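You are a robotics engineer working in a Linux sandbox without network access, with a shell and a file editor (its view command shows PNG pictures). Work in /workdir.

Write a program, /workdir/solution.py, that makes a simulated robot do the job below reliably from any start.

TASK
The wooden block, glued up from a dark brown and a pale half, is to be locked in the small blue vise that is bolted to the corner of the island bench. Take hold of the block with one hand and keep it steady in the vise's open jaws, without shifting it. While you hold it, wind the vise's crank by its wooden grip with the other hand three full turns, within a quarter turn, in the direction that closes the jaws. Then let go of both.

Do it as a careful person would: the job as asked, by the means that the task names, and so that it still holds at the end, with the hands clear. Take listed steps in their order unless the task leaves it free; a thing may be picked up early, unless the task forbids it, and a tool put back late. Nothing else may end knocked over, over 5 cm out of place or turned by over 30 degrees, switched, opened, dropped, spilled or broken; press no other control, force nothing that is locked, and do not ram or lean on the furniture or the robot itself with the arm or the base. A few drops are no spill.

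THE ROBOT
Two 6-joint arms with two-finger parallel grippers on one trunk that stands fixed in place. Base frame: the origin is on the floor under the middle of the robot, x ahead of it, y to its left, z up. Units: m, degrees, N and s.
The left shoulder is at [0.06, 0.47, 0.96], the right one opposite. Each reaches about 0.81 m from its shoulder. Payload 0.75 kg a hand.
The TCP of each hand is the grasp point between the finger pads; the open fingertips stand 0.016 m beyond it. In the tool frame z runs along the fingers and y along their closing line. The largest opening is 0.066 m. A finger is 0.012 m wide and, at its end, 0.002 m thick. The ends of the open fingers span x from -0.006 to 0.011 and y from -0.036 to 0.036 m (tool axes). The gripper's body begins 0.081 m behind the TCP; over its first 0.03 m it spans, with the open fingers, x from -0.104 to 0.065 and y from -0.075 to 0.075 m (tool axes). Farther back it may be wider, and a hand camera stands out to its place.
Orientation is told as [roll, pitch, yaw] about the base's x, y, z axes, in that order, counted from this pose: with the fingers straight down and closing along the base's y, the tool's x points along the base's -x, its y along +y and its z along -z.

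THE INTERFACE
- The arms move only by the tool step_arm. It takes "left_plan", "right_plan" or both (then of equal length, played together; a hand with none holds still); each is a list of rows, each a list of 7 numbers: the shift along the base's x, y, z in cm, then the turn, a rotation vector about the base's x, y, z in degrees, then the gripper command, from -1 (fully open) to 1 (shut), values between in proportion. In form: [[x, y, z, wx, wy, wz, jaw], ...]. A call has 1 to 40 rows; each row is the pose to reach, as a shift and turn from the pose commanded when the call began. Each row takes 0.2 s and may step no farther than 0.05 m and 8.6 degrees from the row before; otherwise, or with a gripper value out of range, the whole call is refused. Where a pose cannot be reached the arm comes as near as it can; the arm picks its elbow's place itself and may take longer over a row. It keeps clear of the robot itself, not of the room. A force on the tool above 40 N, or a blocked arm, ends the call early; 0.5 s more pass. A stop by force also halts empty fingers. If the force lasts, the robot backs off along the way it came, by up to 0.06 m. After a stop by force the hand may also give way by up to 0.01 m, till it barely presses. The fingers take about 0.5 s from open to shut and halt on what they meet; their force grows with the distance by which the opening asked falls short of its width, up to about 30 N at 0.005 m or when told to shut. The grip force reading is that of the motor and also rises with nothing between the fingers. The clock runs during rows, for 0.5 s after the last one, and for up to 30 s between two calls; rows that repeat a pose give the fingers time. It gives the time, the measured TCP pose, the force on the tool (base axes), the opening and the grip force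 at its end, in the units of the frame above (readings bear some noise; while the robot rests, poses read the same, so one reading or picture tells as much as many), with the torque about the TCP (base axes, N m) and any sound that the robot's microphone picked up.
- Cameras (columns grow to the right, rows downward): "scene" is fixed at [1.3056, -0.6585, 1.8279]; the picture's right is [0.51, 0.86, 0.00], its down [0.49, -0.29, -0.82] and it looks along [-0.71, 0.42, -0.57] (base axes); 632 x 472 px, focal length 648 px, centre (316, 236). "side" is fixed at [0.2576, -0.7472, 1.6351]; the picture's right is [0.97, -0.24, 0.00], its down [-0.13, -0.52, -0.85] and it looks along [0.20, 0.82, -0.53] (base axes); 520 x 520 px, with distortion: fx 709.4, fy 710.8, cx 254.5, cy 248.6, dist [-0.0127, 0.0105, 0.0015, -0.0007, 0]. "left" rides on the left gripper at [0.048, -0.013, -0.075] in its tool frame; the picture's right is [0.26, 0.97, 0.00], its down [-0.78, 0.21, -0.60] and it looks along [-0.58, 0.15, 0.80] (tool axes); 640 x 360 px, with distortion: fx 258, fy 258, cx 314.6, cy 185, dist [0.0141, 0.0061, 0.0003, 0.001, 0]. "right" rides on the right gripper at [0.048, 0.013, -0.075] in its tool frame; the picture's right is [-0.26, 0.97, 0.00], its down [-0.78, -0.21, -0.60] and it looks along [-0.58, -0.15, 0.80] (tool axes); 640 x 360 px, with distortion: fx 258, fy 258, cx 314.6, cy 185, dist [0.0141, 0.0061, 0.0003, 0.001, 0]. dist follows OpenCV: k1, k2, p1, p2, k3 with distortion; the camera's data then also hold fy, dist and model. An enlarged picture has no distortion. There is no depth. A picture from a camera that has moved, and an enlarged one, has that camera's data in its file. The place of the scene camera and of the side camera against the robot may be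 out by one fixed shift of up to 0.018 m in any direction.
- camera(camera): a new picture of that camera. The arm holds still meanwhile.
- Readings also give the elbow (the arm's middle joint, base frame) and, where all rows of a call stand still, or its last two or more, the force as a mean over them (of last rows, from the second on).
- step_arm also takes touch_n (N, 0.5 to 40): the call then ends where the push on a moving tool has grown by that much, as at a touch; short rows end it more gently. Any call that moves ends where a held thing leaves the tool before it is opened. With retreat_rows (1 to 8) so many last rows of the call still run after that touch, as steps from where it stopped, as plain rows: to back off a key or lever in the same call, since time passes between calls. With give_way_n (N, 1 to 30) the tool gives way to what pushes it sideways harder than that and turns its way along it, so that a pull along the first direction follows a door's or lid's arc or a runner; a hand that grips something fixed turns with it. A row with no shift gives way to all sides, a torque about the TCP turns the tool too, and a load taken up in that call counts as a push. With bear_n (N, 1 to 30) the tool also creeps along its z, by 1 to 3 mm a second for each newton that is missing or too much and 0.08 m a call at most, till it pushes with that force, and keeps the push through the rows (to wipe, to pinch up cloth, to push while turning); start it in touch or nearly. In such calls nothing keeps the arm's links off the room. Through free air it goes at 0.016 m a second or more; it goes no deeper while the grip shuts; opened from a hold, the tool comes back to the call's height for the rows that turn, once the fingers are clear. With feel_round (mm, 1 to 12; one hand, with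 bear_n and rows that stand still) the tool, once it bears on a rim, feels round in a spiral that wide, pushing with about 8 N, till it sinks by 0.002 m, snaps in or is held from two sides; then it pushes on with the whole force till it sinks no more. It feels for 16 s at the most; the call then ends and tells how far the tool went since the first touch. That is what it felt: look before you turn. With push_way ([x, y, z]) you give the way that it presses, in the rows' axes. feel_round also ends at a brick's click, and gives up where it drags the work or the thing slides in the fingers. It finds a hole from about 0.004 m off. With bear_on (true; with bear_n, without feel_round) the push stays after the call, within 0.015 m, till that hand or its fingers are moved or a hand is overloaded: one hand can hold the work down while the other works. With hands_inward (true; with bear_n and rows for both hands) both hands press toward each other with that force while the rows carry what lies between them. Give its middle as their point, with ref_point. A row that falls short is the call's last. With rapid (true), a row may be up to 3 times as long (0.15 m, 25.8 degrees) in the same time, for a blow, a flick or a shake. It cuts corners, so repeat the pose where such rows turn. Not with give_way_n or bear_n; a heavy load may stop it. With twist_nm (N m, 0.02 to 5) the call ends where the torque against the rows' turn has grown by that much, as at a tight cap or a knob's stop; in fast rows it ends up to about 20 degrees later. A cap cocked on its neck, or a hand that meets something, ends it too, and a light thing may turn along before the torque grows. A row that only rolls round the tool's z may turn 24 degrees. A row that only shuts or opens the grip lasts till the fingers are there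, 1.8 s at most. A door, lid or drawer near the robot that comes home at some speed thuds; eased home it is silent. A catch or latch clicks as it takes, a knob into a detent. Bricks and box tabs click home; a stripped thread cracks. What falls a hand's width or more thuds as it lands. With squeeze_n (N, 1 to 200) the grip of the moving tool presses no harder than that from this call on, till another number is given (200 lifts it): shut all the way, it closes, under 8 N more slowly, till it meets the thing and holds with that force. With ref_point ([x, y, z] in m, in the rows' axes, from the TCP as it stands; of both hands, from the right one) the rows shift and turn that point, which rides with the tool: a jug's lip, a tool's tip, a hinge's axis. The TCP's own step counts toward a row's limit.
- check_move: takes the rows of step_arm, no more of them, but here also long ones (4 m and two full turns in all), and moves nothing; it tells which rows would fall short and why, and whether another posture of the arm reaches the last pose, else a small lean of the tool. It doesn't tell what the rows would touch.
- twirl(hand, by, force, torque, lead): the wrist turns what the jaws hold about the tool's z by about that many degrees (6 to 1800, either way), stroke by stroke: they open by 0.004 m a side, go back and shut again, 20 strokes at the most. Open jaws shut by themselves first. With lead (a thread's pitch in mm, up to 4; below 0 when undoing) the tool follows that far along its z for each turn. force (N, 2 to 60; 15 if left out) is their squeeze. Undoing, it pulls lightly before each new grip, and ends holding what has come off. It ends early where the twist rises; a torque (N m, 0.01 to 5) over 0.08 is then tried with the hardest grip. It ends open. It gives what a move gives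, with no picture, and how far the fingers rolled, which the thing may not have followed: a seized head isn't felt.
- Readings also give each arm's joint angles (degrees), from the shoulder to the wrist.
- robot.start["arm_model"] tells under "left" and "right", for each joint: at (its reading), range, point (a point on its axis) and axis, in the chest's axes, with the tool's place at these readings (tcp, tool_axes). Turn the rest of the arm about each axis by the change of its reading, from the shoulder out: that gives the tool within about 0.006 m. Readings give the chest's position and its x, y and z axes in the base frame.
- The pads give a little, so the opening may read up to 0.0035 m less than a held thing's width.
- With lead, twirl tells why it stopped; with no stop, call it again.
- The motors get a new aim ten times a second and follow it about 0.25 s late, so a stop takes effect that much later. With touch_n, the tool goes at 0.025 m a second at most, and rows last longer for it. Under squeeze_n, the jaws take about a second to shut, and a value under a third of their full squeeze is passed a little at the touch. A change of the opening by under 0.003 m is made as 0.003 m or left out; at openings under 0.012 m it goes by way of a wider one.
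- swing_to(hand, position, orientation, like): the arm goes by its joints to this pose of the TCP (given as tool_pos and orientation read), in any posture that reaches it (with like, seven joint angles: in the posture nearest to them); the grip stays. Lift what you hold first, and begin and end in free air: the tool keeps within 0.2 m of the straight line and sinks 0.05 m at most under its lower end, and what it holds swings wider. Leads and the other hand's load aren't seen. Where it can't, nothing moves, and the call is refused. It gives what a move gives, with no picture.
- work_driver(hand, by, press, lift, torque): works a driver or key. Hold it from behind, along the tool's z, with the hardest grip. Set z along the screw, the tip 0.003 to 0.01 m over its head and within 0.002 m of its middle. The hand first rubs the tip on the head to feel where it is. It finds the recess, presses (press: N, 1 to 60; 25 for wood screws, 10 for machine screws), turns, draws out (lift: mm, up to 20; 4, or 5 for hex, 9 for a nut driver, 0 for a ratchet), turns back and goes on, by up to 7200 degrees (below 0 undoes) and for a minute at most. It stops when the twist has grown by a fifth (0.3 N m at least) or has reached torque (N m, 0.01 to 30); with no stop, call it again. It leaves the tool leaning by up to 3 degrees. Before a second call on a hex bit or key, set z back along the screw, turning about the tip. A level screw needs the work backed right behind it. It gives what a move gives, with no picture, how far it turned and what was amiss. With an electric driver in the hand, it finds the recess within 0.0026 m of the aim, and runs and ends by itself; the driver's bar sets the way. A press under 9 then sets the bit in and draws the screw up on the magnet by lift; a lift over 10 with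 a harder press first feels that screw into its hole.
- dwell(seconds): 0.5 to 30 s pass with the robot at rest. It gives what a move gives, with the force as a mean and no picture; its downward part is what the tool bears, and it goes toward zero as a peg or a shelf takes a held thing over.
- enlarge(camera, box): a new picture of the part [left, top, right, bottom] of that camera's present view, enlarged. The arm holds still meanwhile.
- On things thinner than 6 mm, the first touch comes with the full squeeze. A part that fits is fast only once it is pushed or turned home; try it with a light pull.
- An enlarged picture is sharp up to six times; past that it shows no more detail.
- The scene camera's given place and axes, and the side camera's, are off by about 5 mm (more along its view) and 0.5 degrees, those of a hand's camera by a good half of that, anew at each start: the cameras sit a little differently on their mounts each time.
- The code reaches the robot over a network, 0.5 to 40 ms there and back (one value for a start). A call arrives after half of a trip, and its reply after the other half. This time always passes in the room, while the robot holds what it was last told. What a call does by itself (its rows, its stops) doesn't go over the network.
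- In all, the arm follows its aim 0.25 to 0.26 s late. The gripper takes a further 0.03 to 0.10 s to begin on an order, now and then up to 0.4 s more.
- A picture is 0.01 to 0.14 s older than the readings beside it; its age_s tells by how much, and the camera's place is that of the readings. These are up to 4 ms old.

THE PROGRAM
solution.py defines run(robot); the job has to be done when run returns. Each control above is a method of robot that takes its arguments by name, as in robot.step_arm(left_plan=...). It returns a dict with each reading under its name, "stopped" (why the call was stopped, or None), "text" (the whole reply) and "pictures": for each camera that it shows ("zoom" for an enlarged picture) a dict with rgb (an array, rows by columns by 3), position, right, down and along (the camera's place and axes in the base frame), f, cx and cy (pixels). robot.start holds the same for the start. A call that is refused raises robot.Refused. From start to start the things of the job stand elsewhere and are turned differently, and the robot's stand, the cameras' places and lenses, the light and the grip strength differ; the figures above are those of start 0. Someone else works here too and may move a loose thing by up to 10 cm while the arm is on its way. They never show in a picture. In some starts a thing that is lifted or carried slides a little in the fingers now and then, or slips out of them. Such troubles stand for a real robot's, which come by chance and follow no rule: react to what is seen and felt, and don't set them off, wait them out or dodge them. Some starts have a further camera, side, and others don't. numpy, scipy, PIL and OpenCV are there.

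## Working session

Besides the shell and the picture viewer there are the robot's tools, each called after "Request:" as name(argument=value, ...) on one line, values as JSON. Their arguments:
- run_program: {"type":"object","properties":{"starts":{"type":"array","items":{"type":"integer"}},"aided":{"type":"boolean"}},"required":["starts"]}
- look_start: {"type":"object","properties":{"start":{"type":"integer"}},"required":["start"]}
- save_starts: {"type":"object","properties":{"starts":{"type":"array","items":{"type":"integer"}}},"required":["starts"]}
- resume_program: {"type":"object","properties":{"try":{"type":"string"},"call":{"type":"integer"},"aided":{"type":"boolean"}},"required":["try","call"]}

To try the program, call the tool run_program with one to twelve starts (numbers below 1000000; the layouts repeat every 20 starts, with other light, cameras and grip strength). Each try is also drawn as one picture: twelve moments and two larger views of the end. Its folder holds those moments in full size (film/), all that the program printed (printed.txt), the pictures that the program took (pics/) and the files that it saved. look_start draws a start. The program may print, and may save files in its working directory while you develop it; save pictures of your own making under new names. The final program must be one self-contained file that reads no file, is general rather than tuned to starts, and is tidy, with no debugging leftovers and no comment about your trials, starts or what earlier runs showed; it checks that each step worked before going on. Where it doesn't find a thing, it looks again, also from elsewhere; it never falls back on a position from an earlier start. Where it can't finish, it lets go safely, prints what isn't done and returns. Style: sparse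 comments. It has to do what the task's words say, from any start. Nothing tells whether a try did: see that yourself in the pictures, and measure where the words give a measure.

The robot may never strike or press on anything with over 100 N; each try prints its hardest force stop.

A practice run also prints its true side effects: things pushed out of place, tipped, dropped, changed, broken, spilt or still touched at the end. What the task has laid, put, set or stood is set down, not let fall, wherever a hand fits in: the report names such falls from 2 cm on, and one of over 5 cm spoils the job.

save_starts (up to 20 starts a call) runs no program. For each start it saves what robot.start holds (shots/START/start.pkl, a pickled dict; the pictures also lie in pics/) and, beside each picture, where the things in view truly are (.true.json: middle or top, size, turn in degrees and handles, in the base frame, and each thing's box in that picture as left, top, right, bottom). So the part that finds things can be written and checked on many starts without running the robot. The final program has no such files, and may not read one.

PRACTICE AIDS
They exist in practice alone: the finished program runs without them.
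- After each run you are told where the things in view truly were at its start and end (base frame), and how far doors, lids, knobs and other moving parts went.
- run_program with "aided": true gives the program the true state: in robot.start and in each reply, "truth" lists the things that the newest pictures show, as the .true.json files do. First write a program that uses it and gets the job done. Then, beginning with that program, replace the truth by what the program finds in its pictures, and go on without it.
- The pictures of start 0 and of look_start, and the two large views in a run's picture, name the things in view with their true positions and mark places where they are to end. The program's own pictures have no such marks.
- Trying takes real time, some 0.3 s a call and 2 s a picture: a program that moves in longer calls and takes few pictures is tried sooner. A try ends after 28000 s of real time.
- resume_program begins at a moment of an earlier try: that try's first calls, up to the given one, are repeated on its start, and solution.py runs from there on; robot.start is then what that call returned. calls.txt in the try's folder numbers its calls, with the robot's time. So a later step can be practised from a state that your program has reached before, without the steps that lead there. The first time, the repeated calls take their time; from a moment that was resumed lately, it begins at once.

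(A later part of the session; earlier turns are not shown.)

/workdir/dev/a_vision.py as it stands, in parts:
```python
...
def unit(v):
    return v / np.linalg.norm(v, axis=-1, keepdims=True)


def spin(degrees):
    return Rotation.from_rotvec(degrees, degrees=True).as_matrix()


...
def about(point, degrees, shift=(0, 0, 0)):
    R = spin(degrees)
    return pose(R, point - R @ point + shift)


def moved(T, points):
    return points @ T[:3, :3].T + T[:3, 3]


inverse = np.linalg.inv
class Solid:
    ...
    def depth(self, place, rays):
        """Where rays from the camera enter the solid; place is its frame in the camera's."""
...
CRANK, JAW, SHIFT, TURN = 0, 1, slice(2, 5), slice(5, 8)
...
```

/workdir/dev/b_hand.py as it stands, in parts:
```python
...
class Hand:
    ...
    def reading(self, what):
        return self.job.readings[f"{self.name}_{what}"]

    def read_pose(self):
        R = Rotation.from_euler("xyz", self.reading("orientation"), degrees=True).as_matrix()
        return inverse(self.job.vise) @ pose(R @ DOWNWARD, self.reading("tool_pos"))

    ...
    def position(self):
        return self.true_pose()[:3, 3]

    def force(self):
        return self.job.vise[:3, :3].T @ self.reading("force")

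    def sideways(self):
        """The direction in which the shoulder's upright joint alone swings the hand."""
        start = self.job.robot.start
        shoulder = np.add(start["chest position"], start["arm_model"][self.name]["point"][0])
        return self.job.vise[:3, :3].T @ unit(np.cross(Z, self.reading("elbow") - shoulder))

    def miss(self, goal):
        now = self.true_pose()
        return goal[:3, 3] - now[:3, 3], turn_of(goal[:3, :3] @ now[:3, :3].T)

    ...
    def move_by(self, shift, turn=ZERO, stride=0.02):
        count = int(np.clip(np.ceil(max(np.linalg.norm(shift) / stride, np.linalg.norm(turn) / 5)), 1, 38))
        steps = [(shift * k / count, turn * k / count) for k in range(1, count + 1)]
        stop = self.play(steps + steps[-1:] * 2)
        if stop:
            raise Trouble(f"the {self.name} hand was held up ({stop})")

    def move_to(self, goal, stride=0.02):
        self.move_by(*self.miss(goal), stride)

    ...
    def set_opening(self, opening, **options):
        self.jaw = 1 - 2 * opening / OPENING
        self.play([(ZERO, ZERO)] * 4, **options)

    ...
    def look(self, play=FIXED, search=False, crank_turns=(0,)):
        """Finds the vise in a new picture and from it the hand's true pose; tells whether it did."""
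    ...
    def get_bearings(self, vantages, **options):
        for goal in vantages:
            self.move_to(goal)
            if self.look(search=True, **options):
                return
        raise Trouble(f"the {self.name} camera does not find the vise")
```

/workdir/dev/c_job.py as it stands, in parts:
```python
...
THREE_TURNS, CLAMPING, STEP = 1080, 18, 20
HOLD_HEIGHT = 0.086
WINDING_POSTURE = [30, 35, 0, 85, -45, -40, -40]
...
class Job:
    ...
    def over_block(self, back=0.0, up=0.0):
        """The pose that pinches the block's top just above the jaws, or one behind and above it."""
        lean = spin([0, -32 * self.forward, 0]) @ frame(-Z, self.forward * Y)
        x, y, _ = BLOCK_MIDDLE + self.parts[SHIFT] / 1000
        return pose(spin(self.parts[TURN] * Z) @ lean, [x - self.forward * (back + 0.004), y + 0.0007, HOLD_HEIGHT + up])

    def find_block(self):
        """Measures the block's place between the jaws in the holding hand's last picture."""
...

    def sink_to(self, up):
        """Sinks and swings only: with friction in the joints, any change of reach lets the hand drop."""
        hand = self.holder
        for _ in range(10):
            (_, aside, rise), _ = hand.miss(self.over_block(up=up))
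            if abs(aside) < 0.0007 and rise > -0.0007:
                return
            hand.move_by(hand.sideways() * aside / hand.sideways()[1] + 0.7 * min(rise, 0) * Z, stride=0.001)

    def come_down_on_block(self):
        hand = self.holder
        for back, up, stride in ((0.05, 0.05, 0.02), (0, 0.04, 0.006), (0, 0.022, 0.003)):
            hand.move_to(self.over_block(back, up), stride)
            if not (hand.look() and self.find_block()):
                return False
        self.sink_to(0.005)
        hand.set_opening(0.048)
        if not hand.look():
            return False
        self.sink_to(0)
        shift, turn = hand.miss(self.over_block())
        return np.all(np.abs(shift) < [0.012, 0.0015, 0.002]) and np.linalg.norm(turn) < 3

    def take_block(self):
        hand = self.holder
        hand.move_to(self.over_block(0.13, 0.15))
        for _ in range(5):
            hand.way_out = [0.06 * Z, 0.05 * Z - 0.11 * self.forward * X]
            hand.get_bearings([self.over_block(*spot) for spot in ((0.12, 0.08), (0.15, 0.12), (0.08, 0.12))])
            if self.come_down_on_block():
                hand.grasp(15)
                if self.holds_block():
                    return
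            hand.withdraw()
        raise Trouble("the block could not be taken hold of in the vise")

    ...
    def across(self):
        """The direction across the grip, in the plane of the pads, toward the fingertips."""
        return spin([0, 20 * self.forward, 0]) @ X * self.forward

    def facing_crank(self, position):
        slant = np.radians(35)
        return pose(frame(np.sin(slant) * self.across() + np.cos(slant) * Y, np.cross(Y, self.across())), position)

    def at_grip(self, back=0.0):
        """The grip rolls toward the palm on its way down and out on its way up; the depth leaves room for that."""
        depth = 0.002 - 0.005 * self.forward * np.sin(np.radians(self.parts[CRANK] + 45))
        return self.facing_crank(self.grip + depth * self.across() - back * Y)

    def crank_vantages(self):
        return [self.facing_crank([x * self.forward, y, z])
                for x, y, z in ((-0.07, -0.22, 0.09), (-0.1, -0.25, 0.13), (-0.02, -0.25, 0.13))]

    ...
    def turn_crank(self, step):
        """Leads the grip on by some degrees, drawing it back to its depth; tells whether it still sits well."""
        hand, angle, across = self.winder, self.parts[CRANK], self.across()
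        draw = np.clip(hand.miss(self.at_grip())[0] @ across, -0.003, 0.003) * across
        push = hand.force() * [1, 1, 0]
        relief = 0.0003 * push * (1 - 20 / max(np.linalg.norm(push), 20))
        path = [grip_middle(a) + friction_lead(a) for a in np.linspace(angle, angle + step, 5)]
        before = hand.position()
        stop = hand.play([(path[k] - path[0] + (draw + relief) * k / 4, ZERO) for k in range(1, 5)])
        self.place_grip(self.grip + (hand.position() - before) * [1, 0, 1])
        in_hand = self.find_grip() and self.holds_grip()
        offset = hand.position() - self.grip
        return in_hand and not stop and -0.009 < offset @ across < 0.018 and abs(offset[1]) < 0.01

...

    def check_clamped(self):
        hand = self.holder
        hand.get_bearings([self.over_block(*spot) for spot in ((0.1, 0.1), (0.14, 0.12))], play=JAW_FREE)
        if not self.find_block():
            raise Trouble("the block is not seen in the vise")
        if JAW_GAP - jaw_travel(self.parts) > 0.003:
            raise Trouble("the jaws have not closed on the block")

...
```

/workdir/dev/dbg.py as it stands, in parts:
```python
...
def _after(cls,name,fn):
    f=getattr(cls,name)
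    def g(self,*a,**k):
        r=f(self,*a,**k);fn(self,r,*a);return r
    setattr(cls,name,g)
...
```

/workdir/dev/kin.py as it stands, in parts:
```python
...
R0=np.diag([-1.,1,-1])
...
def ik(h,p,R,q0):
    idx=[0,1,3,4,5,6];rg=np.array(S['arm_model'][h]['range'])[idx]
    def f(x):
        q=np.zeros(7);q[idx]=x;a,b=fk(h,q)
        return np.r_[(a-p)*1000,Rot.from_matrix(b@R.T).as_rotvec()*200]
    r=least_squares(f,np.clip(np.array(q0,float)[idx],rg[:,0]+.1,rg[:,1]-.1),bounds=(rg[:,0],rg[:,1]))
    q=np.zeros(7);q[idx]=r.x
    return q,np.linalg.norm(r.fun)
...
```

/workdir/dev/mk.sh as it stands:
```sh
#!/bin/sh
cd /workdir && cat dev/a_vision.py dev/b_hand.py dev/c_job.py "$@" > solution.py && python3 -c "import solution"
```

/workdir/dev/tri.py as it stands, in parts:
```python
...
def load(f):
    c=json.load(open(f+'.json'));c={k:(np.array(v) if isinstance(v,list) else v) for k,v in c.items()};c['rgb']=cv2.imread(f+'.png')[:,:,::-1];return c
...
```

```bash
cd /workdir && cut -c1-200 runs/013_start17/printed.txt; ls runs/013_start17 runs/013_start17/film
```

```text
look l t8 q0.74 m0.85 pos [-121.3  151.   166.7] err [ 4.9  7.9 -5. ] [ 1.2 -2.  -1.2] lag[ 3.1 -0.7  4.4] c0.0 j0.0  |[540, 191, 935] 0.0 0 0.0
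look l t10 q0.76 m0.85 pos [-57.3 144.3 136.3] err [ 4.   7.6 -6.5] [ 1.4 -1.9 -1.2] lag[ 5.5 -3.7  2.6] c0.0 j0.0  |[540, 191, 935] 0.0 0 0.0
   block q0.78 [-0.   0.2  0.5]
look l t14 q0.67 m0.85 pos [ -2.1 140.3 127.2] err [ 4.4  7.7 -6.6] [ 1.4 -1.3 -0.8] lag[ 4.  -2.   1.4] c0.0 j0.0  |[540, 191, 935] 0.0 0 0.0
   block q0.80 [-0.1  0.2  0.2]
look l t16 q0.69 m0.85 pos [ -1.9 141.8 109.8] err [ 4.5  7.1 -6.6] [ 1.1 -1.3 -0.9] lag[ 2.  -2.5 -0.4] c0.0 j0.0  |[540, 191, 935] 0.0 0 0.0
   block q0.65 [-0.2  0.3  0.5]
   settled t24 [ -2.8 142.5  90.2] lag[ 2.5 -3.7 -0.8] turn[0.3 0.  0. ]
   open l 0.048 -> 0.048 0.1 pos [ -2.3 143.   89.6]
look l t26 q0.57 m0.85 pos [ -4.  142.   89.3] err [ 2.8  6.2 -6.8] [ 1.7 -1.7 -1.1] lag[ 2.  -4.2 -0.2] c0.0 j0.0  |[540, 191, 935] 0.0 0 0.0
   settled t34 [ -3.6 142.1  85.2] lag[ 3.8 -1.1 -0.7] turn[-0.3  0.8  0.1]
   open l 0 -> 0.0357 13.2 pos [ -3.2 142.5  83.6]
look r t40 q0.61 m0.79 pos [ -49.5 -226.6   82.4] err [21.  -6.9 -7.1] [ 0.2  0.4 -4.9] lag[-1.6  1.2  1.7] c0.4 j0.0  |[541, 192, 935] 0.0 0 0.0
look r t45 q0.52 m0.79 pos [  -2.3 -158.6   62.2] err [22.9 -8.5 -6.1] [ 0.4  0.2 -4.7] lag[1.7 3.3 9. ] c-0.7 j0.0  |[541, 192, 935] 0.0 0 0.0
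look r t47 q0.58 m0.79 pos [  -1.6 -113.2   67.1] err [24.3 -7.8 -7.3] [ 0.3  0.4 -4.4] lag[2.4 2.1 9.3] c-0.3 j0.0  |[541, 192, 935] 0.0 0 0.0
grip t47 q0.73 a   -0.2 r67.8 u -1.0 v-58.3 dy 0.1 F[-11.2, -11.2, 4.6] lag[2.4 2.1 9.3] g66.0 35.7  |[541, 192, 935] 0.0 0 0.0 
look r t50 q0.57 m0.79 pos [  0.1 -54.7  64.1] err [25.1 -6.3 -8.6] [ 0.2  1.  -4.1] lag[ 1.4  3.4 12.2] c-0.0 j0.0  |[541, 192, 935] 0.0 0 0.0
grip t50 q0.73 a   -0.1 r67.9 u  1.4 v 0.6 dy-0.3 F[-13.5, -13.6, 4.1] lag[ 1.4  3.4 12.2] g66.0 35.7  |[541, 192, 935] 0.0 0 0.0 
grip t52 q0.70 a   -0.3 r68.0 u  1.8 v 0.6 dy 0.4 F[3.5, 1.3, 0.7] lag[-0.8  2.1 15.1] g66.0 35.7  |[541, 192, 935] 0.0 0 0.0 
grip t53 q0.85 a   -0.1 r68.0 u  0.8 v 0.6 dy 0.1 F[5.0, 5.3, -1.0] lag[-1.3  1.8 21. ] g66.0 35.7  |[541, 192, 935] 0.0 0 0.0 
   open r 0 -> 0.0198 9.1 pos [ -0.8 -54.2  68. ]
grip t59 q0.66 a   12.6 r67.5 u  1.6 v 1.1 dy 0.3 F[-16.8, -12.7, 7.0] lag[3.7 1.3 5.4] g19.2 35.7  |[541, 192, 935] 0.0 0 12.6 
grip t61 q0.68 a   23.9 r66.8 u  8.6 v 2.3 dy 0.3 F[-15.1, -10.2, 8.9] lag[ 3.4  0.2 -2. ] g16.5 35.7  |[541, 192, 935] 0.0 0 23.7 
grip t62 q0.88 a   38.1 r66.9 u 11.0 v 1.8 dy 1.5 F[-12.6, -8.1, 9.9] lag[ 3.1 -0.4 -5.8] g15.9 35.7  |[541, 192, 935] 0.0 0 37.8 
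grip t64 q0.76 a   52.5 r66.6 u 13.3 v 1.8 dy 1.9 F[-9.6, -4.4, 11.4] lag[ 1.  -0.7 -9.7] g15.6 35.7  |[542, 192, 935] 0.0 0 51.8 
grip t65 q0.76 a   78.5 r67.2 u 11.4 v-3.3 dy 2.8 F[-5.1, -4.2, 9.8] lag[-3.7  3.3 -2.8] g15.9 35.7  |[542, 192, 935] 0.0 0 77.4 
grip t66 q0.74 a   98.8 r67.4 u  9.4 v-5.1 dy 3.3 F[8.7, 4.5, 5.8] lag[-6.2  4.6 -2.5] g16.2 35.7  |[542, 192, 935] 0.0 0 97.9 
grip t68 q0.79 a  123.1 r67.3 u  6.5 v-6.3 dy 3.2 F[8.7, 6.0, 4.2] lag[-4.9  5.9  1.7] g16.8 35.7  |[542, 192, 935] 0.0 0 122.4 
grip t70 q0.64 a  147.5 r67.5 u  8.4 v-6.7 dy 3.1 F[13.4, 7.5, 0.2] lag[-5.6  6.3 15.1] g16.5 35.7  |[542, 192, 935] 0.0 0 146.8 
grip t71 q0.69 a  174.5 r67.2 u 10.9 v-7.3 dy 2.7 F[17.4, 13.1, -4.4] lag[-2.7  7.  28.4] g15.9 35.7  |[542, 192, 935] 0.0 0 173.6 
grip t73 q0.64 a  195.9 r67.1 u  8.7 v-7.7 dy 2.0 F[18.2, 14.0, -9.8] lag[-1.7  8.5 37.8] g16.2 35.7  |[542, 192, 935] 0.0 0 194.8 
grip t74 q0.49 a  214.4 r67.4 u  6.1 v-9.8 dy 3.2 F[18.4, 14.2, -11.0] lag[-2.3  9.9 43.3] g17.1 35.7  |[542, 192, 935] 0.0 0 212.8 
grip t76 q0.76 a  228.1 r67.5 u  3.9 v-7.7 dy 1.0 F[15.9, 10.4, -13.7] lag[-1.9 10.8 48.3] g17.7 35.7  |[542, 192, 935] 0.0 0 226.4 
grip t77 q0.71 a  238.2 r67.6 u  3.0 v-7.2 dy 0.6 F[16.6, 10.6, -17.2] lag[-2.2 10.9 57.5] g18.0 35.7  |[542, 192, 935] 0.0 0 236.3 
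   STOP right stopped in row 4 (right hand): the force on the tool passed its limit at 40 N (the readings are from after the stop); the commanded pose is now the measured one
grip t79 q0.75 a  243.4 r67.5 u  2.9 v-7.2 dy 0.2 F[-1.6, -0.1, 2.3] lag[0. 0. 0.] g18.0 35.7  |[542, 192, 935] 0.0 0 241.6 
   open r 0.066 -> 0.0657 0.2 pos [-57.3 -56.8 -27.1]
grip t82 q0.71 a  243.9 r67.4 u  2.2 v-8.1 dy 0.9 F[6.5, 4.8, -9.6] lag[-1.5  1.9 17.1] g65.7 35.7  |[542, 192, 935] 0.0 0 242.3 
grip t83 q0.71 a  244.1 r68.8 u  1.2 v 0.1 dy 0.8 F[-9.6, -12.5, 8.0] lag[-1.9  1.9 -3.5] g65.7 35.7  |[542, 192, 935] 0.0 0 242.3 
grip t85 q0.80 a  244.2 r68.6 u  6.7 v 0.6 dy 0.7 F[-9.6, -10.4, 8.3] lag[-2.2  1.4 -4.3] g65.7 35.7  |[542, 192, 935] 0.0 0 242.3 
   open r 0 -> 0.0168 7.7 pos [-56.1 -47.  -31.9]
grip t91 q0.83 a  246.7 r68.5 u  5.5 v 0.6 dy 0.4 F[16.9, 17.1, -14.2] lag[-4.   2.  15.4] g17.1 35.7  |[542, 192, 935] 0.0 0 244.7 
grip t93 q0.83 a  253.8 r68.4 u  4.8 v 0.0 dy-0.1 F[14.7, 14.0, -18.9] lag[-2.5  4.3 29.6] g17.4 35.7  |[542, 192, 935] 0.0 0 251.9 
grip t94 q0.77 a  261.7 r68.3 u  4.1 v 0.3 dy-0.1 F[7.4, 5.8, -21.3] lag[ 0.6  4.4 43.1] g17.7 35.7  |[542, 192, 935] 0.0 0 260.0 
grip t96 q0.78 a  265.5 r67.8 u  4.1 v 1.2 dy-0.7 F[-1.2, -3.3, -26.9] lag[ 4.6  4.5 61.5] g18.0 35.7  |[542, 192, 935] 0.0 0 264.0 
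   STOP right stopped in row 4 (right hand): the arm was blocked (hand on something outside); the commanded pose is now the measured one
grip t97 q0.79 a  270.1 r68.0 u  8.5 v 5.1 dy-1.0 F[2.9, 3.2, 0.6] lag[0. 0. 0.] g16.8 35.7  |[542, 192, 935] 0.0 0 268.8 
   open r 0.066 -> 0.0657 0.1 pos [-60.6 -43.9  -2.3]
grip t100 q0.75 a  270.1 r68.3 u  8.1 v 5.4 dy-0.3 F[0.5, 0.0, 2.3] lag[-1.9  0.5 -5.5] g65.7 35.7  |[542, 192, 935] 0.0 0 268.8 
grip t102 q0.85 a  270.3 r69.3 u  6.3 v-0.6 dy 0.5 F[4.6, 4.3, 4.3] lag[ -3.2   0.3 -10.1] g65.7 35.7  |[542, 192, 935] 0.0 0 268.8 
   open r 0 -> 0.0171 5.2 pos [-64.4 -48.7   0.2]
grip t108 q0.73 a  268.7 r68.8 u  5.2 v-0.4 dy-0.4 F[-4.7, -3.3, -7.9] lag[ 5.3  1.4 18.8] g17.4 35.7  |[542, 192, 935] 0.0 0 267.1 
grip t110 q0.79 a  275.5 r68.4 u  7.9 v 1.2 dy-0.8 F[-5.3, -2.3, -13.6] lag[ 7.7  0.6 35.2] g16.5 35.7  |[542, 192, 935] 0.0 0 274.0 
grip t111 q0.79 a  294.4 r68.7 u  7.7 v 1.1 dy-1.0 F[-3.4, 0.2, -17.3] lag[ 7.4  0.9 36.9] g16.5 35.7  |[542, 192, 935] 0.0 0 293.2 
grip t113 q0.79 a  310.6 r69.0 u  9.1 v 1.5 dy-1.1 F[-5.5, -3.4, -15.3] lag[ 6.6  0.6 36.9] g16.2 35.7  |[542, 192, 935] 0.0 0 309.7 
grip t115 q0.80 a  333.7 r68.8 u  4.9 v 1.5 dy-0.9 F[-11.0, -11.7, -8.8] lag[ 3.9  0.4 24.7] g17.4 35.7  |[542, 192, 935] 0.0 0 333.4 
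grip t116 q0.73 a  350.5 r68.5 u  3.4 v 1.7 dy-0.8 F[-17.4, -16.1, -1.7] lag[ 6.1  0.1 15.6] g18.0 35.7  |[542, 192, 935] 0.0 0 350.4 
grip t118 q0.77 a  365.4 r67.8 u  5.8 v 2.4 dy-0.0 F[-22.4, -16.0, 1.5] lag[ 6.2 -2.   7.5] g17.4 35.7  |[542, 192, 935] 0.0 0 365.5 
grip t120 q0.73 a  377.9 r67.1 u 11.1 v 2.9 dy 0.2 F[-11.7, -7.3, 5.6] lag[ 5.2 -3.9 -1.3] g15.9 35.7  |[542, 192, 935] 0.0 0 377.9 
grip t121 q0.81 a  388.0 r67.0 u 18.0 v 2.5 dy 0.7 F[-18.6, -11.4, 7.0] lag[ 5.6 -3.7 -7.9] g14.4 35.7  |[542, 192, 935] 0.0 0 387.8 
grip t123 q0.78 a  403.3 r66.6 u 20.6 v 2.5 dy 1.3 F[-17.1, -10.2, 7.3] lag[ 3.3 -4.5 -9.8] g13.8 35.7  |[542, 192, 935] 0.0 0 402.8 
   open r 0.066 -> 0.066 0.0 pos [ 63.5 -42.6  36.3]
grip t127 q0.69 a  403.5 r66.7 u 20.7 v 1.5 dy 2.0 F[-3.6, -3.5, 4.5] lag[-1.8  0.6 -5.2] g66.0 35.7  |[542, 192, 935] 0.0 0 403.1 
grip t129 q0.67 a  400.3 r67.4 u 11.3 v-0.6 dy 0.8 F[19.9, 14.9, -9.2] lag[-4.1  2.5 20.9] g66.0 35.7  |[542, 192, 935] 0.0 0 400.0 
grip t131 q0.71 a  400.4 r67.2 u -2.6 v 2.4 dy 1.4 F[13.5, 10.4, -9.1] lag[-3.4 -0.6 24.1] g66.0 35.7  |[542, 192, 935] 0.0 0 400.0 
   open r 0 -> 0.0198 9.8 pos [ 39.9 -42.6  52.4]
grip t137 q0.74 a  405.0 r67.1 u -1.5 v 4.4 dy 1.3 F[-22.1, -17.8, 4.3] lag[ 5.6 -1.9  7.2] g19.8 35.7  |[542, 192, 935] 0.0 0 404.7 
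grip t139 q0.69 a  414.4 r66.8 u  0.3 v 4.9 dy 1.6 F[-20.5, -14.3, 6.8] lag[ 5.9 -4.  -2.4] g19.5 35.7  |[542, 192, 935] 0.0 0 413.9 
grip t140 q0.74 a  423.2 r66.6 u  1.8 v 5.1 dy 1.7 F[-13.3, -8.0, 10.3] lag[  3.9  -4.9 -13.2] g18.9 35.7  |[542, 192, 935] 0.0 0 422.7 
grip t142 q0.80 a  442.5 r66.9 u  3.4 v-1.0 dy 2.2 F[-11.5, -8.0, 8.8] lag[ -2.1   0.6 -13. ] g18.0 35.7  |[542, 192, 935] 0.0 0 441.7 
grip t144 q0.76 a  456.7 r67.0 u  3.4 v-3.4 dy 2.8 F[12.9, 9.4, 7.1] lag[ -7.7   2.7 -19.1] g18.0 35.7  |[542, 192, 935] 0.0 0 456.0 
grip t145 q0.73 a  481.1 r66.9 u  3.5 v-6.4 dy 3.3 F[8.9, 5.3, 6.5] lag[ -9.4   5.1 -13.9] g18.0 35.7  |[542, 192, 935] 0.0 0 480.3 
grip t146 q0.68 a  508.3 r67.1 u  5.8 v-7.0 dy 3.1 F[13.9, 7.9, -0.2] lag[-7.7  5.6  0.2] g17.1 35.7  |[542, 192, 935] 0.0 0 507.4 
grip t148 q0.77 a  535.5 r66.9 u  8.2 v-6.7 dy 2.4 F[19.6, 16.2, -4.3] lag[-4.4  5.9 13.1] g16.5 35.7  |[542, 192, 935] 0.0 0 534.2 
grip t150 q0.65 a  556.9 r67.1 u  6.6 v-7.3 dy 1.9 F[19.1, 15.0, -7.6] lag[-3.2  7.9 23. ] g16.8 35.7  |[542, 192, 935] 0.0 0 555.2 
grip t151 q0.62 a  571.7 r67.2 u  4.6 v-7.1 dy 1.3 F[17.4, 11.6, -12.9] lag[-5.6  9.3 30. ] g17.4 35.7  |[542, 192, 935] 0.0 0 569.8 
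grip t153 q0.73 a  587.1 r67.6 u  3.5 v-6.9 dy 1.0 F[16.2, 10.9, -14.5] lag[-4.3  9.8 33.4] g17.7 35.7  |[542, 192, 935] 0.0 0 585.0 
grip t154 q0.73 a  597.6 r67.6 u  2.9 v-6.6 dy 0.6 F[17.4, 14.5, -19.3] lag[-4.9 10.  42.1] g18.0 35.7  |[542, 192, 935] 0.0 0 595.5 
   STOP right stopped in row 4 (right hand): the force on the tool passed its limit at 40 N (the readings are from after the stop); the commanded pose is now the measured one
grip t156 q0.74 a  602.6 r67.8 u  2.9 v-6.6 dy 0.7 F[2.9, 3.6, 1.2] lag[0. 0. 0.] g18.0 35.7  |[542, 192, 935] 0.0 0 600.7 
   open r 0.066 -> 0.0657 0.0 pos [-59.  -49.7 -24.3]
grip t159 q0.69 a  606.0 r67.5 u  1.4 v-8.9 dy 0.8 F[13.0, 13.0, -10.4] lag[-1.8  1.6 16.5] g65.7 35.7  |[542, 192, 935] 0.0 0 604.2 
grip t160 q0.35 a  606.0 r67.5 u -2.1 v 0.3 dy 0.8 F[-10.0, -11.5, 7.4] lag[-0.3  1.3 -5.1] g65.7 35.7  |[542, 192, 935] 0.0 0 604.2 NOTFOUND
look r t166 q0.61 m0.79 pos [ -73.3 -219.1   91.5] err [21.7 -6.  -6.7] [ 0.2 -0.3 -4.8] lag[-0.2 -2.9  7.1] c603.5 j0.0  |[542, 192, 935] 0.0 0 604.2
look r t171 q0.55 m0.79 pos [ -50.9 -147.8  -22. ] err [24.8 -7.2 -9.3] [-0.8  0.1 -5.1] lag[-0.8  2.2 -6.1] c604.0 j0.0  |[542, 192, 935] 0.0 0 604.1
look r t173 q0.52 m0.79 pos [-51.8 -99.9 -30.5] err [26.3 -7.1 -9.6] [-1.   0.2 -5. ] lag[-2.3  0.6 -8. ] c603.9 j0.0  |[542, 192, 935] 0.0 0 604.1
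grip t173 q0.71 a  604.1 r68.4 u  9.4 v-61.2 dy 2.8 F[-10.6, -12.0, 7.3] lag[-2.3  0.6 -8. ] g65.7 35.7  |[542, 192, 935] 0.0 0 604.1 
look r t176 q0.56 m0.79 pos [-54.2 -39.9 -34.8] err [ 27.9  -7.  -10.9] [-1.3 -0.  -4.7] lag[-1.7  1.9 -6.7] c603.9 j0.0  |[542, 192, 935] 0.0 0 604.1
grip t176 q0.60 a  603.8 r68.1 u  8.1 v 1.9 dy-0.2 F[-10.6, -13.7, 7.1] lag[-1.7  1.9 -6.7] g65.7 35.7  |[542, 192, 935] 0.0 0 604.1 
   open r 0 -> 0.0165 10.1 pos [-53.4 -38.4 -33.8]
grip t183 q0.74 a  606.2 r67.4 u  6.9 v 2.0 dy-0.2 F[19.5, 19.1, -13.4] lag[-7.2  2.2 11.8] g16.8 35.7  |[542, 192, 935] 0.0 0 606.2 
grip t184 q0.79 a  614.0 r66.6 u  6.0 v 1.3 dy-0.9 F[16.9, 14.8, -18.6] lag[-6.7  5.3 25.6] g17.1 35.7  |[542, 192, 935] 0.0 0 614.0 
grip t186 q0.65 a  625.2 r66.4 u  5.0 v 1.6 dy-1.1 F[8.2, 5.0, -18.2] lag[-3.6  6.  35.9] g17.7 35.7  |[542, 192, 935] 0.0 0 624.9 
grip t187 q0.75 a  639.4 r66.2 u  5.3 v 2.4 dy-1.5 F[-3.7, -7.0, -17.2] lag[-0.4  5.7 42.8] g17.4 35.7  |[542, 192, 935] 0.0 0 638.7 
grip t189 q0.79 a  661.9 r66.1 u  6.0 v 5.4 dy-2.0 F[-4.3, -6.1, -16.8] lag[-1.6  3.2 41.6] g17.1 35.7  |[542, 192, 935] 0.0 0 660.7 
grip t190 q0.75 a  678.5 r66.3 u  6.0 v 6.8 dy-1.8 F[-4.6, -6.5, -14.3] lag[-0.6  1.6 37.3] g17.4 35.7  |[542, 192, 935] 0.0 0 677.3 
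grip t192 q0.78 a  698.7 r66.7 u  2.2 v 6.8 dy-1.9 F[-15.4, -13.7, -6.2] lag[ 0.6  1.8 26.6] g18.9 35.7  |[542, 192, 935] 0.0 0 697.2 
grip t194 q0.74 a  719.8 r66.8 u -1.0 v 7.4 dy-1.5 F[-21.5, -22.6, -3.3] lag[ 0.6  0.6 16. ] g20.1 35.7  |[542, 192, 935] 0.0 0 718.3 
grip t195 q0.70 a  734.3 r66.6 u -0.9 v 8.4 dy-1.2 F[-21.4, -16.7, 2.4] lag[ 4.3 -3.1  5.2] g19.8 35.7  |[542, 192, 935] 0.0 0 732.6 
grip t196 q0.70 a  749.8 r66.9 u  1.6 v 8.4 dy-0.1 F[-19.6, -14.1, 5.1] lag[ 3.7 -5.4 -1.8] g19.5 35.7  |[542, 192, 935] 0.0 0 747.5 
grip t198 q0.65 a  759.7 r66.9 u  7.2 v 7.6 dy-0.0 F[-18.4, -11.7, 7.2] lag[ 2.2 -5.2 -7.3] g17.1 35.7  |[542, 192, 935] 0.0 0 757.2 
grip t200 q0.55 a  770.6 r66.9 u  9.2 v 7.9 dy 0.2 F[-15.8, -9.9, 10.1] lag[  1.9  -5.8 -14.8] g16.5 35.7  |[542, 192, 935] 0.0 0 767.9 
grip t201 q0.64 a  785.1 r67.7 u  9.9 v 5.2 dy 0.6 F[-10.6, -5.9, 11.7] lag[ -1.3  -3.3 -20.2] g16.5 35.7  |[542, 192, 935] 0.0 0 782.1 
grip t203 q0.60 a  808.6 r69.2 u  7.4 v-0.2 dy 1.7 F[-8.2, -6.7, 10.4] lag[ -5.    0.9 -15.9] g16.8 35.7  |[542, 192, 935] 0.0 0 806.1 
grip t204 q0.52 a  827.9 r70.1 u  6.8 v-2.6 dy 2.6 F[8.5, 5.3, 5.8] lag[ -9.9   2.4 -15.5] g16.8 35.7  |[542, 192, 935] 0.0 0 826.0 
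grip t206 q0.64 a  849.4 r70.1 u  4.7 v-4.1 dy 2.3 F[8.7, 4.8, 4.1] lag[ -9.6   4.2 -11. ] g17.7 35.7  |[542, 192, 935] 0.0 0 848.5 
grip t208 q0.77 a  881.5 r69.5 u 11.2 v-3.2 dy 2.0 F[17.1, 12.9, -6.2] lag[-4.6  3.3  7.4] g15.9 35.7  |[542, 192, 935] 0.0 0 881.6 
grip t209 q0.68 a  903.6 r68.7 u 11.5 v-4.7 dy 1.6 F[19.8, 16.0, -12.8] lag[-4.3  5.3 18.1] g15.9 35.7  |[542, 192, 935] 0.0 0 904.1 
grip t211 q0.69 a  921.3 r67.7 u  8.1 v-4.7 dy 0.8 F[17.6, 14.7, -16.8] lag[-5.4  7.3 27.2] g16.5 35.7  |[542, 192, 935] 0.0 0 922.1 
grip t212 q0.69 a  939.0 r67.2 u  5.7 v-4.7 dy 0.4 F[17.4, 14.0, -17.7] lag[-5.9  8.3 30.2] g17.4 35.7  |[542, 192, 935] 0.0 0 939.6 
grip t214 q0.69 a  952.7 r66.6 u  4.8 v-4.3 dy-0.3 F[14.6, 10.8, -20.4] lag[-6.7  9.3 35.4] g17.7 35.7  |[542, 192, 935] 0.0 0 953.2 
grip t216 q0.67 a  961.0 r66.1 u  3.6 v-4.2 dy-0.4 F[18.6, 14.0, -27.3] lag[-8.1  9.5 47. ] g18.0 35.7  |[542, 192, 935] 0.0 0 961.2 
   STOP right stopped in row 3 (right hand): the force on the tool passed its limit at 40 N (the readings are from after the stop); the commanded pose is now the measured one
grip t217 q0.72 a  961.6 r66.5 u  3.5 v-4.2 dy-0.5 F[-1.0, -0.2, 1.6] lag[0. 0. 0.] g18.0 35.7  |[542, 192, 935] 0.0 0 962.3 
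   open r 0.066 -> 0.066 0.1 pos [-56.5 -36.2 -34.6]
grip t220 q0.77 a  961.4 r66.4 u  2.6 v-2.0 dy-0.6 F[-8.5, -9.1, 5.9] lag[-0.4 -0.1 -5.1] g66.0 35.7  |[542, 192, 935] 0.0 0 961.7 
grip t221 q0.69 a  961.7 r67.5 u  5.4 v-0.0 dy-0.0 F[-9.5, -9.3, 8.7] lag[ 1.9 -0.7 -5.4] g66.0 35.7  |[542, 192, 935] 0.0 0 961.7 
   open r 0 -> 0.0168 5.7 pos [-53.1 -34.  -34.9]
grip t227 q0.83 a  963.1 r67.1 u  6.6 v-1.8 dy-0.3 F[16.7, 16.6, -14.8] lag[-4.5  1.8 16.3] g17.1 35.7  |[542, 192, 935] 0.0 0 963.1 
grip t228 q0.71 a  970.6 r66.7 u  5.5 v-2.7 dy-0.7 F[14.4, 12.5, -18.4] lag[-4.8  4.3 30.1] g17.1 35.7  |[542, 192, 935] 0.0 0 970.5 
grip t230 q0.73 a  980.0 r66.2 u  4.6 v-2.4 dy-1.3 F[12.8, 11.5, -22.6] lag[-3.1  4.7 42.1] g17.7 35.7  |[542, 192, 935] 0.0 0 979.7 
grip t231 q0.70 a  985.3 r65.9 u  4.0 v-2.4 dy-1.6 F[6.9, 5.7, -27.5] lag[ 0.9  5.4 59. ] g17.7 35.7  |[542, 192, 935] 0.0 0 985.0 
grip t233 q0.77 a  985.8 r65.4 u  5.3 v-0.2 dy-1.9 F[5.5, 5.9, -35.8] lag[ 4.6  3.9 81.7] g17.7 35.7  |[542, 192, 935] 0.0 0 985.7 
   STOP right stopped in row 2 (right hand): the arm was blocked (hand on something outside); the commanded pose is now the measured one
grip t234 q0.68 a  985.7 r65.7 u  5.3 v 0.0 dy-1.7 F[0.0, 0.0, 0.3] lag[0. 0. 0.] g17.7 35.7  |[542, 192, 935] 0.0 0 985.9 
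   open r 0.066 -> 0.0657 0.1 pos [-60.2 -34.3  -5.9]
grip t237 q0.75 a  985.8 r66.1 u  5.7 v-0.1 dy-1.1 F[-8.2, -5.7, 4.5] lag[ 1.5 -1.1 -6.6] g65.7 35.7  |[542, 192, 935] 0.0 0 985.8 
   open r 0 -> 0.0174 7.3 pos [-60.1 -33.9  -6.9]
grip t243 q0.77 a  985.0 r65.5 u  5.9 v-0.7 dy-2.0 F[1.6, 4.0, -11.3] lag[ 4.7  0.8 19.6] g17.7 35.7  |[542, 192, 935] 0.0 0 985.0 
grip t245 q0.79 a  991.7 r64.8 u  5.9 v-1.5 dy-2.4 F[-2.1, -1.1, -16.4] lag[ 7.9  2.3 35.9] g18.6 35.7  |[542, 192, 935] 0.0 0 991.8 
grip t247 q0.71 a 1016.5 r65.1 u  8.8 v-0.2 dy-2.4 F[-2.7, -3.6, -13.3] lag[ 4.7  1.  33.9] g17.7 35.7  |[542, 192, 935] 0.0 0 1015.7 
grip t248 q0.84 a 1035.5 r65.1 u  9.1 v 1.5 dy-2.7 F[-6.5, -5.8, -10.8] lag[ 3.1 -0.5 30.8] g17.1 35.7  |[542, 192, 935] 0.0 0 1034.3 
grip t250 q0.67 a 1057.6 r65.3 u  3.7 v 0.6 dy-2.9 F[-16.3, -16.9, -3.9] lag[ 3.5  0.6 18.3] g18.3 35.7  |[542, 192, 935] 0.0 0 1055.8 
grip t251 q0.87 a 1072.8 r65.5 u  4.8 v 0.8 dy-2.3 F[-19.4, -15.8, 0.7] lag[ 5.3 -0.8  9.8] g18.0 35.7  |[542, 193, 935] 0.0 0 1070.5 
grip t253 q0.80 a 1087.9 r65.3 u  8.1 v 1.8 dy-1.9 F[-17.1, -12.7, 4.2] lag[ 5.  -3.1  1.9] g16.8 35.7  |[542, 193, 935] 0.0 0 1085.3 
grip t254 q0.74 a 1094.2 r65.8 u 11.1 v 2.6 dy-1.6 F[-18.0, -13.2, 5.8] lag[ 5.8 -4.4 -3.7] g16.2 35.7  |[542, 193, 935] 0.0 0 1091.2 
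   open r 0.066 -> 0.066 0.0 pos [ 27.5 -29.5  56.7]
   open l 0.066 -> 0.0657 0.0 pos [ -1.2 143.   83.7]
look l t269 q0.55 m0.85 pos [-108.6  139.5  186.4] err [ 0.3  5.5 -7.1] [ 1.3 -3.   0.3] lag[-0.4  3.5  4.5] c1094.2 j-1.9  |[542, 193, 935] 0.0 0 1091.3
   block q0.46 [1.4 1.  0.9]
runs/013_start17:
calls.txt
film
film.png
pics
printed.txt
solution.py

runs/013_start17/film:
00_0s.png
01_20s.png
02_39s.png
03_58s.png
04_76s.png
05_96s.png
06_115s.png
07_136s.png
08_160s.png
09_192s.png
10_226s.png
11_269s.png
```

```bash
cd /workdir && cat dev/kin.py; head -30 runs/013_start0/calls.txt | cut -c1-220; ls runs; python3 -c "
import pickle,glob
s=pickle.load(open('shots/0/start.pkl','rb'))
import pprint;pprint.pprint(s['arm_model']['left'],width=170)
print([k for k in s])"
```

```text
import numpy as np,pickle
from scipy.spatial.transform import Rotation as Rot
from scipy.optimize import least_squares
S=pickle.load(open('/workdir/shots/0/start.pkl','rb'))
R0=np.diag([-1.,1,-1])
def fk(h,q):
    m=S['arm_model'][h];R=np.eye(3);t=np.zeros(3)
    for a,p,q0,qi in zip(m['axis'],m['point'],m['at'],q):
        a=np.array(a);p=np.array(p)
        if not a.any(): continue
        r=Rot.from_rotvec(a/np.linalg.norm(a)*np.radians(qi-q0)).as_matrix()
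        t=t+R@(p-r@p);R=R@r
    return R@m['tcp']+t+[0,0,.96],R@np.array(m['tool_axes']).T
def ik(h,p,R,q0):
    idx=[0,1,3,4,5,6];rg=np.array(S['arm_model'][h]['range'])[idx]
    def f(x):
        q=np.zeros(7);q[idx]=x;a,b=fk(h,q)
        return np.r_[(a-p)*1000,Rot.from_matrix(b@R.T).as_rotvec()*200]
    r=least_squares(f,np.clip(np.array(q0,float)[idx],rg[:,0]+.1,rg[:,1]-.1),bounds=(rg[:,0],rg[:,1]))
    q=np.zeros(7);q[idx]=r.x
    return q,np.linalg.norm(r.fun)
def frame(z,y):
    z=np.array(z,float);z/=np.linalg.norm(z);y=np.array(y,float);y-=z*(y@z);y/=np.linalg.norm(y)
    return np.c_[np.cross(y,z),y,z]
if __name__=='__main__':
    np.set_printoptions(precision=0,suppress=True,linewidth=150)
    for X,Y in((.54,0),(.59,0),(.54,.05)):
      for pit in (20,30,40,50,60):
        R=Rot.from_euler('xyz',[0,-pit,0],degrees=True).as_matrix()@R0
        print('L',X,Y,pit,*ik('left',np.array([X,Y+.141,.97]),R,[30,20,0,70,0,60,0]))
    for X,Y in((.54,0),(.59,0)):
      for al,el in ((25,0),(35,0),(45,0),(35,30),(45,30),(45,45),(55,30)):
        a=np.radians(al);e=np.radians(el)
        z=[np.sin(a)*np.cos(e),np.cos(a),-np.sin(a)*np.sin(e)]
        for sg in (1,):
            R=frame(z,sg*np.cross([0,1,0],z))
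            q=[30,30,0,60,-90,50,0];out=[]
            for th in np.radians(np.arange(0,360,45)):
                q,er=ik('right',np.array([X+.068*np.sin(th),Y-.057,.89+.068*np.cos(th)]),R,q);out.append(np.r_[q,er])
            out=np.array(out);print('R',X,al,el,sg,out.min(0),out.max(0),np.round(R[:,0]*100))
1 7.0 s step_arm
2 8.8 s step_arm
3 8.8 s camera
4 11.4 s step_arm
5 11.4 s camera
6 14.4 s step_arm
7 14.4 s camera
8 16.7 s step_arm
9 16.7 s camera
10 19.2 s step_arm
11 19.2 s camera
12 21.2 s step_arm
13 25.0 s swing_to
14 26.1 s step_arm
15 26.1 s camera
16 30.6 s step_arm
17 30.6 s camera
18 32.7 s step_arm
19 32.7 s camera
20 33.2 s camera
21 35.6 s step_arm
22 35.6 s camera
23 35.7 s camera
24 40.3 s step_arm
25 41.6 s step_arm
26 41.6 s camera
27 43.0 s step_arm
28 43.0 s camera
29 44.9 s step_arm
30 44.9 s camera
002_start1
002_start19
003_start1
004_start13
004_start14
004_start18
004_start3
004_start5
004_start7
005_start0
005_start17
005_start4
005_start8
006_start8
007_start8
008_start8
009_start8
010_start0
010_start8
011_start8
012_start8
013_start0
013_start17
{'at': [-0.06, -19.24, 0.0, 90.82, 0.05, 108.92, -0.08],
 'axis': [[0.0, 0.0, -1.0], [-0.001, 1.0, 0.0], [0.0, 0.0, 0.0], [-0.001, 1.0, 0.0], [-0.9488, -0.0009, -0.316], [-0.0007, 1.0, -0.0008], [0.0088, 0.0008, 1.0]],
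 'point': [[0.06, 0.47, -0.048],
           [0.06, 0.47, 0.0],
           [0.06, 0.47, 0.0],
           [0.0174, 0.47, 0.3029],
           [0.2071, 0.4701, 0.3661],
           [0.302, 0.4702, 0.3977],
           [0.3011, 0.4702, 0.2929]],
 'range': [[-175.0, 175.0], [-104.0, 70.0], [0.0, 0.0], [2.0, 178.0], [-175.0, 175.0], [-105.0, 126.0], [-175.0, 175.0]],
 'slides': [False, False, False, False, False, False, False],
 'tcp': [0.3003, 0.4701, 0.1979],
 'tool_axes': [[-1.0, -0.0002, 0.008], [-0.0002, 1.0, -0.0008], [-0.008, -0.0008, -1.0]]}
['stopped', 'text', 'time_s', 'left_tool_pos', 'left_orientation', 'left_force', 'left_moment', 'left_finger_gap', 'left_grasp_force', 'left_joint angles', 'left_elbow', 'right_tool_pos', 'right_orientation', 'right_force', 'right_moment', 'right_finger_gap', 'right_grasp_force', 'right_joint angles', 'right_elbow', 'chest position', 'chest axes', 'pictures', 'arm_model']
```

```bash
cd /workdir/dev && cat > t_desc.py <<'E'
from kin import *
np.set_printoptions(precision=2,suppress=True,linewidth=150)
for X,Y in((.54,0),(.59,0),(.54,.05),(.59,.05)):
  for pit in (32,):
    R=Rot.from_euler('xyz',[0,-pit,0],degrees=True).as_matrix()@R0
    p=np.array([X-.004,Y+.141,.976])
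    q,e=ik('left',p,R,[30,20,0,70,0,60,0])
    print(X,Y,pit,q,e)
    for nm,d in (('down10',[0,0,-.01]),('out10',unit:=np.r_[(p-[.06,.47,0])[:2]/np.linalg.norm((p-[.06,.47,0])[:2]),0]*.01),('x10',[.01,0,0])):
        q2,e=ik('left',p+d,R,q);print('   ',nm,q2-q)
    R2=Rot.from_euler('xyz',[0,-pit-1,0],degrees=True).as_matrix()@R0
    q2,e=ik('left',p,R2,q);print('    lean+1',q2-q)
    R2=Rot.from_euler('x',1,degrees=True).as_matrix()@R
    q2,e=ik('left',p,R2,q);print('    roll+1',q2-q)
E
python3 t_desc.py
```

```text
0.54 0 32 [ 41.62  29.34   0.    69.65 -24.37  58.44  50.3 ] 4.459489142671543e-13
    down10 [-0.    0.37  0.    1.31 -0.44 -1.53  0.83]
    out10 [-0.14  2.21  0.   -3.72  0.42  1.32 -0.87]
    x10 [-0.76  1.66  0.   -2.79  0.58  0.73 -1.34]
    lean+1 [ 0.23 -0.41  0.    1.04 -1.17 -1.11  1.04]
    roll+1 [ 0.25  0.43  0.   -0.72 -0.66  1.02 -0.08]
0.59 0 32 [ 38.06  38.65   0.    53.58 -21.42  63.3   43.54] 5.467682007772554e-13
    down10 [-0.    0.15  0.    1.65 -0.34 -1.67  0.75]
    out10 [-0.11  2.92  0.   -5.24  0.45  2.12 -1.05]
    x10 [-0.65  2.29  0.   -4.11  0.6   1.46 -1.4 ]
    lean+1 [ 0.2  -0.61  0.    1.44 -1.03 -1.42  0.92]
    roll+1 [ 0.25  0.51  0.   -0.91 -0.72  1.05 -0.13]
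0.54 0.05 32 [ 37.    22.83   0.    80.25 -23.55  52.85  47.29] 3.202492172649309e-13
    down10 [-0.    0.48  0.    1.2  -0.53 -1.54  0.86]
    out10 [-0.14  1.97  0.   -3.15  0.41  1.03 -0.74]
    x10 [-0.73  1.59  0.   -2.53  0.61  0.59 -1.29]
    lean+1 [ 0.22 -0.37  0.    0.95 -1.22 -1.12  1.12]
    roll+1 [ 0.29  0.35  0.   -0.55 -0.78  0.92  0.12]
0.59 0.05 32 [ 33.58  31.36   0.    66.24 -20.51  56.67  40.96] 2.4499385306193802e-11
    down10 [-0.    0.33  0.    1.36 -0.41 -1.59  0.73]
    out10 [-0.11  2.32  0.   -3.96  0.42  1.51 -0.8 ]
    x10 [-0.62  1.94  0.   -3.31  0.6   1.08 -1.25]
    lean+1 [ 0.19 -0.49  0.    1.19 -1.06 -1.34  0.96]
    roll+1 [ 0.28  0.37  0.   -0.63 -0.83  0.9   0.08]
```

```bash
cd /workdir && cp dev/b_hand.py dev/b_hand_v13.py && cp dev/c_job.py dev/c_job_v13.py && python3 - <<'E'
import re
p='dev/b_hand.py';s=open(p).read()
old=s[s.index('    def sideways(self):'):s.index('    def miss(self')]
new='''    def pivot(self, position, aside, rise):
        """The shift and turn with which the shoulder's two joints alone move a hand that far along y and z."""
        start, to_vise = self.job.robot.start, inverse(self.job.vise)
        shoulder = np.add(start["chest position"], start["arm_model"][self.name]["point"][1])
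        axes = np.array([Z, unit(np.cross(Z, self.reading("elbow") - shoulder))]) @ to_vise[:3, :3].T
        arm = position - moved(to_vise, shoulder)
        turn = np.degrees(np.linalg.solve(np.cross(axes, arm)[:, 1:].T, [aside, rise]) @ axes)
        return spin(turn) @ arm - arm, turn

'''
s=s.replace(old,new)
open(p,'w').write(s)

p='dev/c_job.py';s=open(p).read()
old=s[s.index('    def sink_to(self'):s.index('    def take_block(self')]
new='''    def sink_to(self, up):
        """Moves the shoulder alone: its friction then holds the hand down, and no other joint reverses."""
        hand = self.holder
        for _ in range(12):
            (_, aside, rise), _ = hand.miss(self.over_block(up=up))
            if abs(aside) < 0.0007 and rise > -0.0007:
                return
            command = hand.read_pose()[:3, 3] + hand.lag
            hand.move_by(*hand.pivot(command, aside, 0.7 * min(rise, 0)), stride=0.0015)

    def come_down_on_block(self):
        hand = self.holder
        hand.move_to(self.over_block(0.05, 0.05))
        for stride in (0.006, 0.003):
            if not (hand.look() and self.find_block()):
                return False
            goal = self.over_block()
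            shift, turn = hand.pivot(goal[:3, 3], 0, 0.04)
            hand.move_to(about(goal[:3, 3], turn, shift) @ goal, stride)
        for up, opening in ((0.007, 0.048), (0, 0.048)):
            if not (hand.look() and self.find_block()):
                return False
            self.sink_to(up)
            if up:
                hand.set_opening(opening)
        shift, turn = hand.miss(self.over_block())
        return np.all(np.abs(shift) < [0.012, 0.0015, 0.002]) and np.linalg.norm(turn) < 3

'''
s=s.replace(old,new)
s=s.replace("HOLD_HEIGHT = 0.086","HOLD_HEIGHT = 0.0865")

old=s[s.index('    def at_grip(self'):s.index('    def crank_vantages(self')]
new='''    def depth(self, angle):
        """The grip is fixed to the crank, so it rolls to and fro between the pads. This is its depth in the hand."""
        phase = (angle - 20 * self.forward + 10) % 360
        return 0.0045 + 0.0085 * self.forward * np.interp(phase, [0, 100, 180, 280, 360], [-1, 1, 1, -1, -1])

    def at_grip(self, back=0.0):
        return self.facing_crank(self.grip + self.depth(self.parts[CRANK]) * self.across() - back * Y)

'''
s=s.replace(old,new)
old=s[s.index("        draw = np.clip(hand.miss"):s.index("        push = hand.force()")]
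new='''        roll = self.depth(angle + step) - self.depth(angle)
        # While the grip rolls toward the fingertips, it jams unless the hand gives way at least as fast.
        draw = np.clip(hand.miss(self.at_grip())[0] @ across + roll, -0.004, roll if roll < 0 else 0.004) * across
'''
s=s.replace(old,new)
s=s.replace("-0.009 < offset @ across < 0.018","-0.01 < offset @ across < 0.019")
old=s[s.index("    def check_clamped(self):"):s.index("        hand.get_bearings([self.over_block(*spot) for spot in ((0.1, 0.1)")]
s=s.replace(old,old+"        self.parts[SHIFT][1] = 2\n")
open(p,'w').write(s)
E
cat >> dev/dbg.py <<'E'
_after(Hand,'move_by',lambda h,r,s,*a:h.name=='left' and print(f"      mv {s*1000} {a[:1]} -> {h.position()*1000} lag{h.lag*1000}"))
E
sed -i 's/{j.holder.reading(.finger_gap.)\*1000:.1f}",tr()/L{j.holder.position()*1000}",tr()/' dev/dbg.py && grep -n "L{" dev/dbg.py | cut -c1-80; dev/mk.sh dev/dbg.py
```

```text
31:    print(f"grip t{j.readings['time_s']:.0f} q{_Q['align']:.2f} a{j.parts[0]:
```

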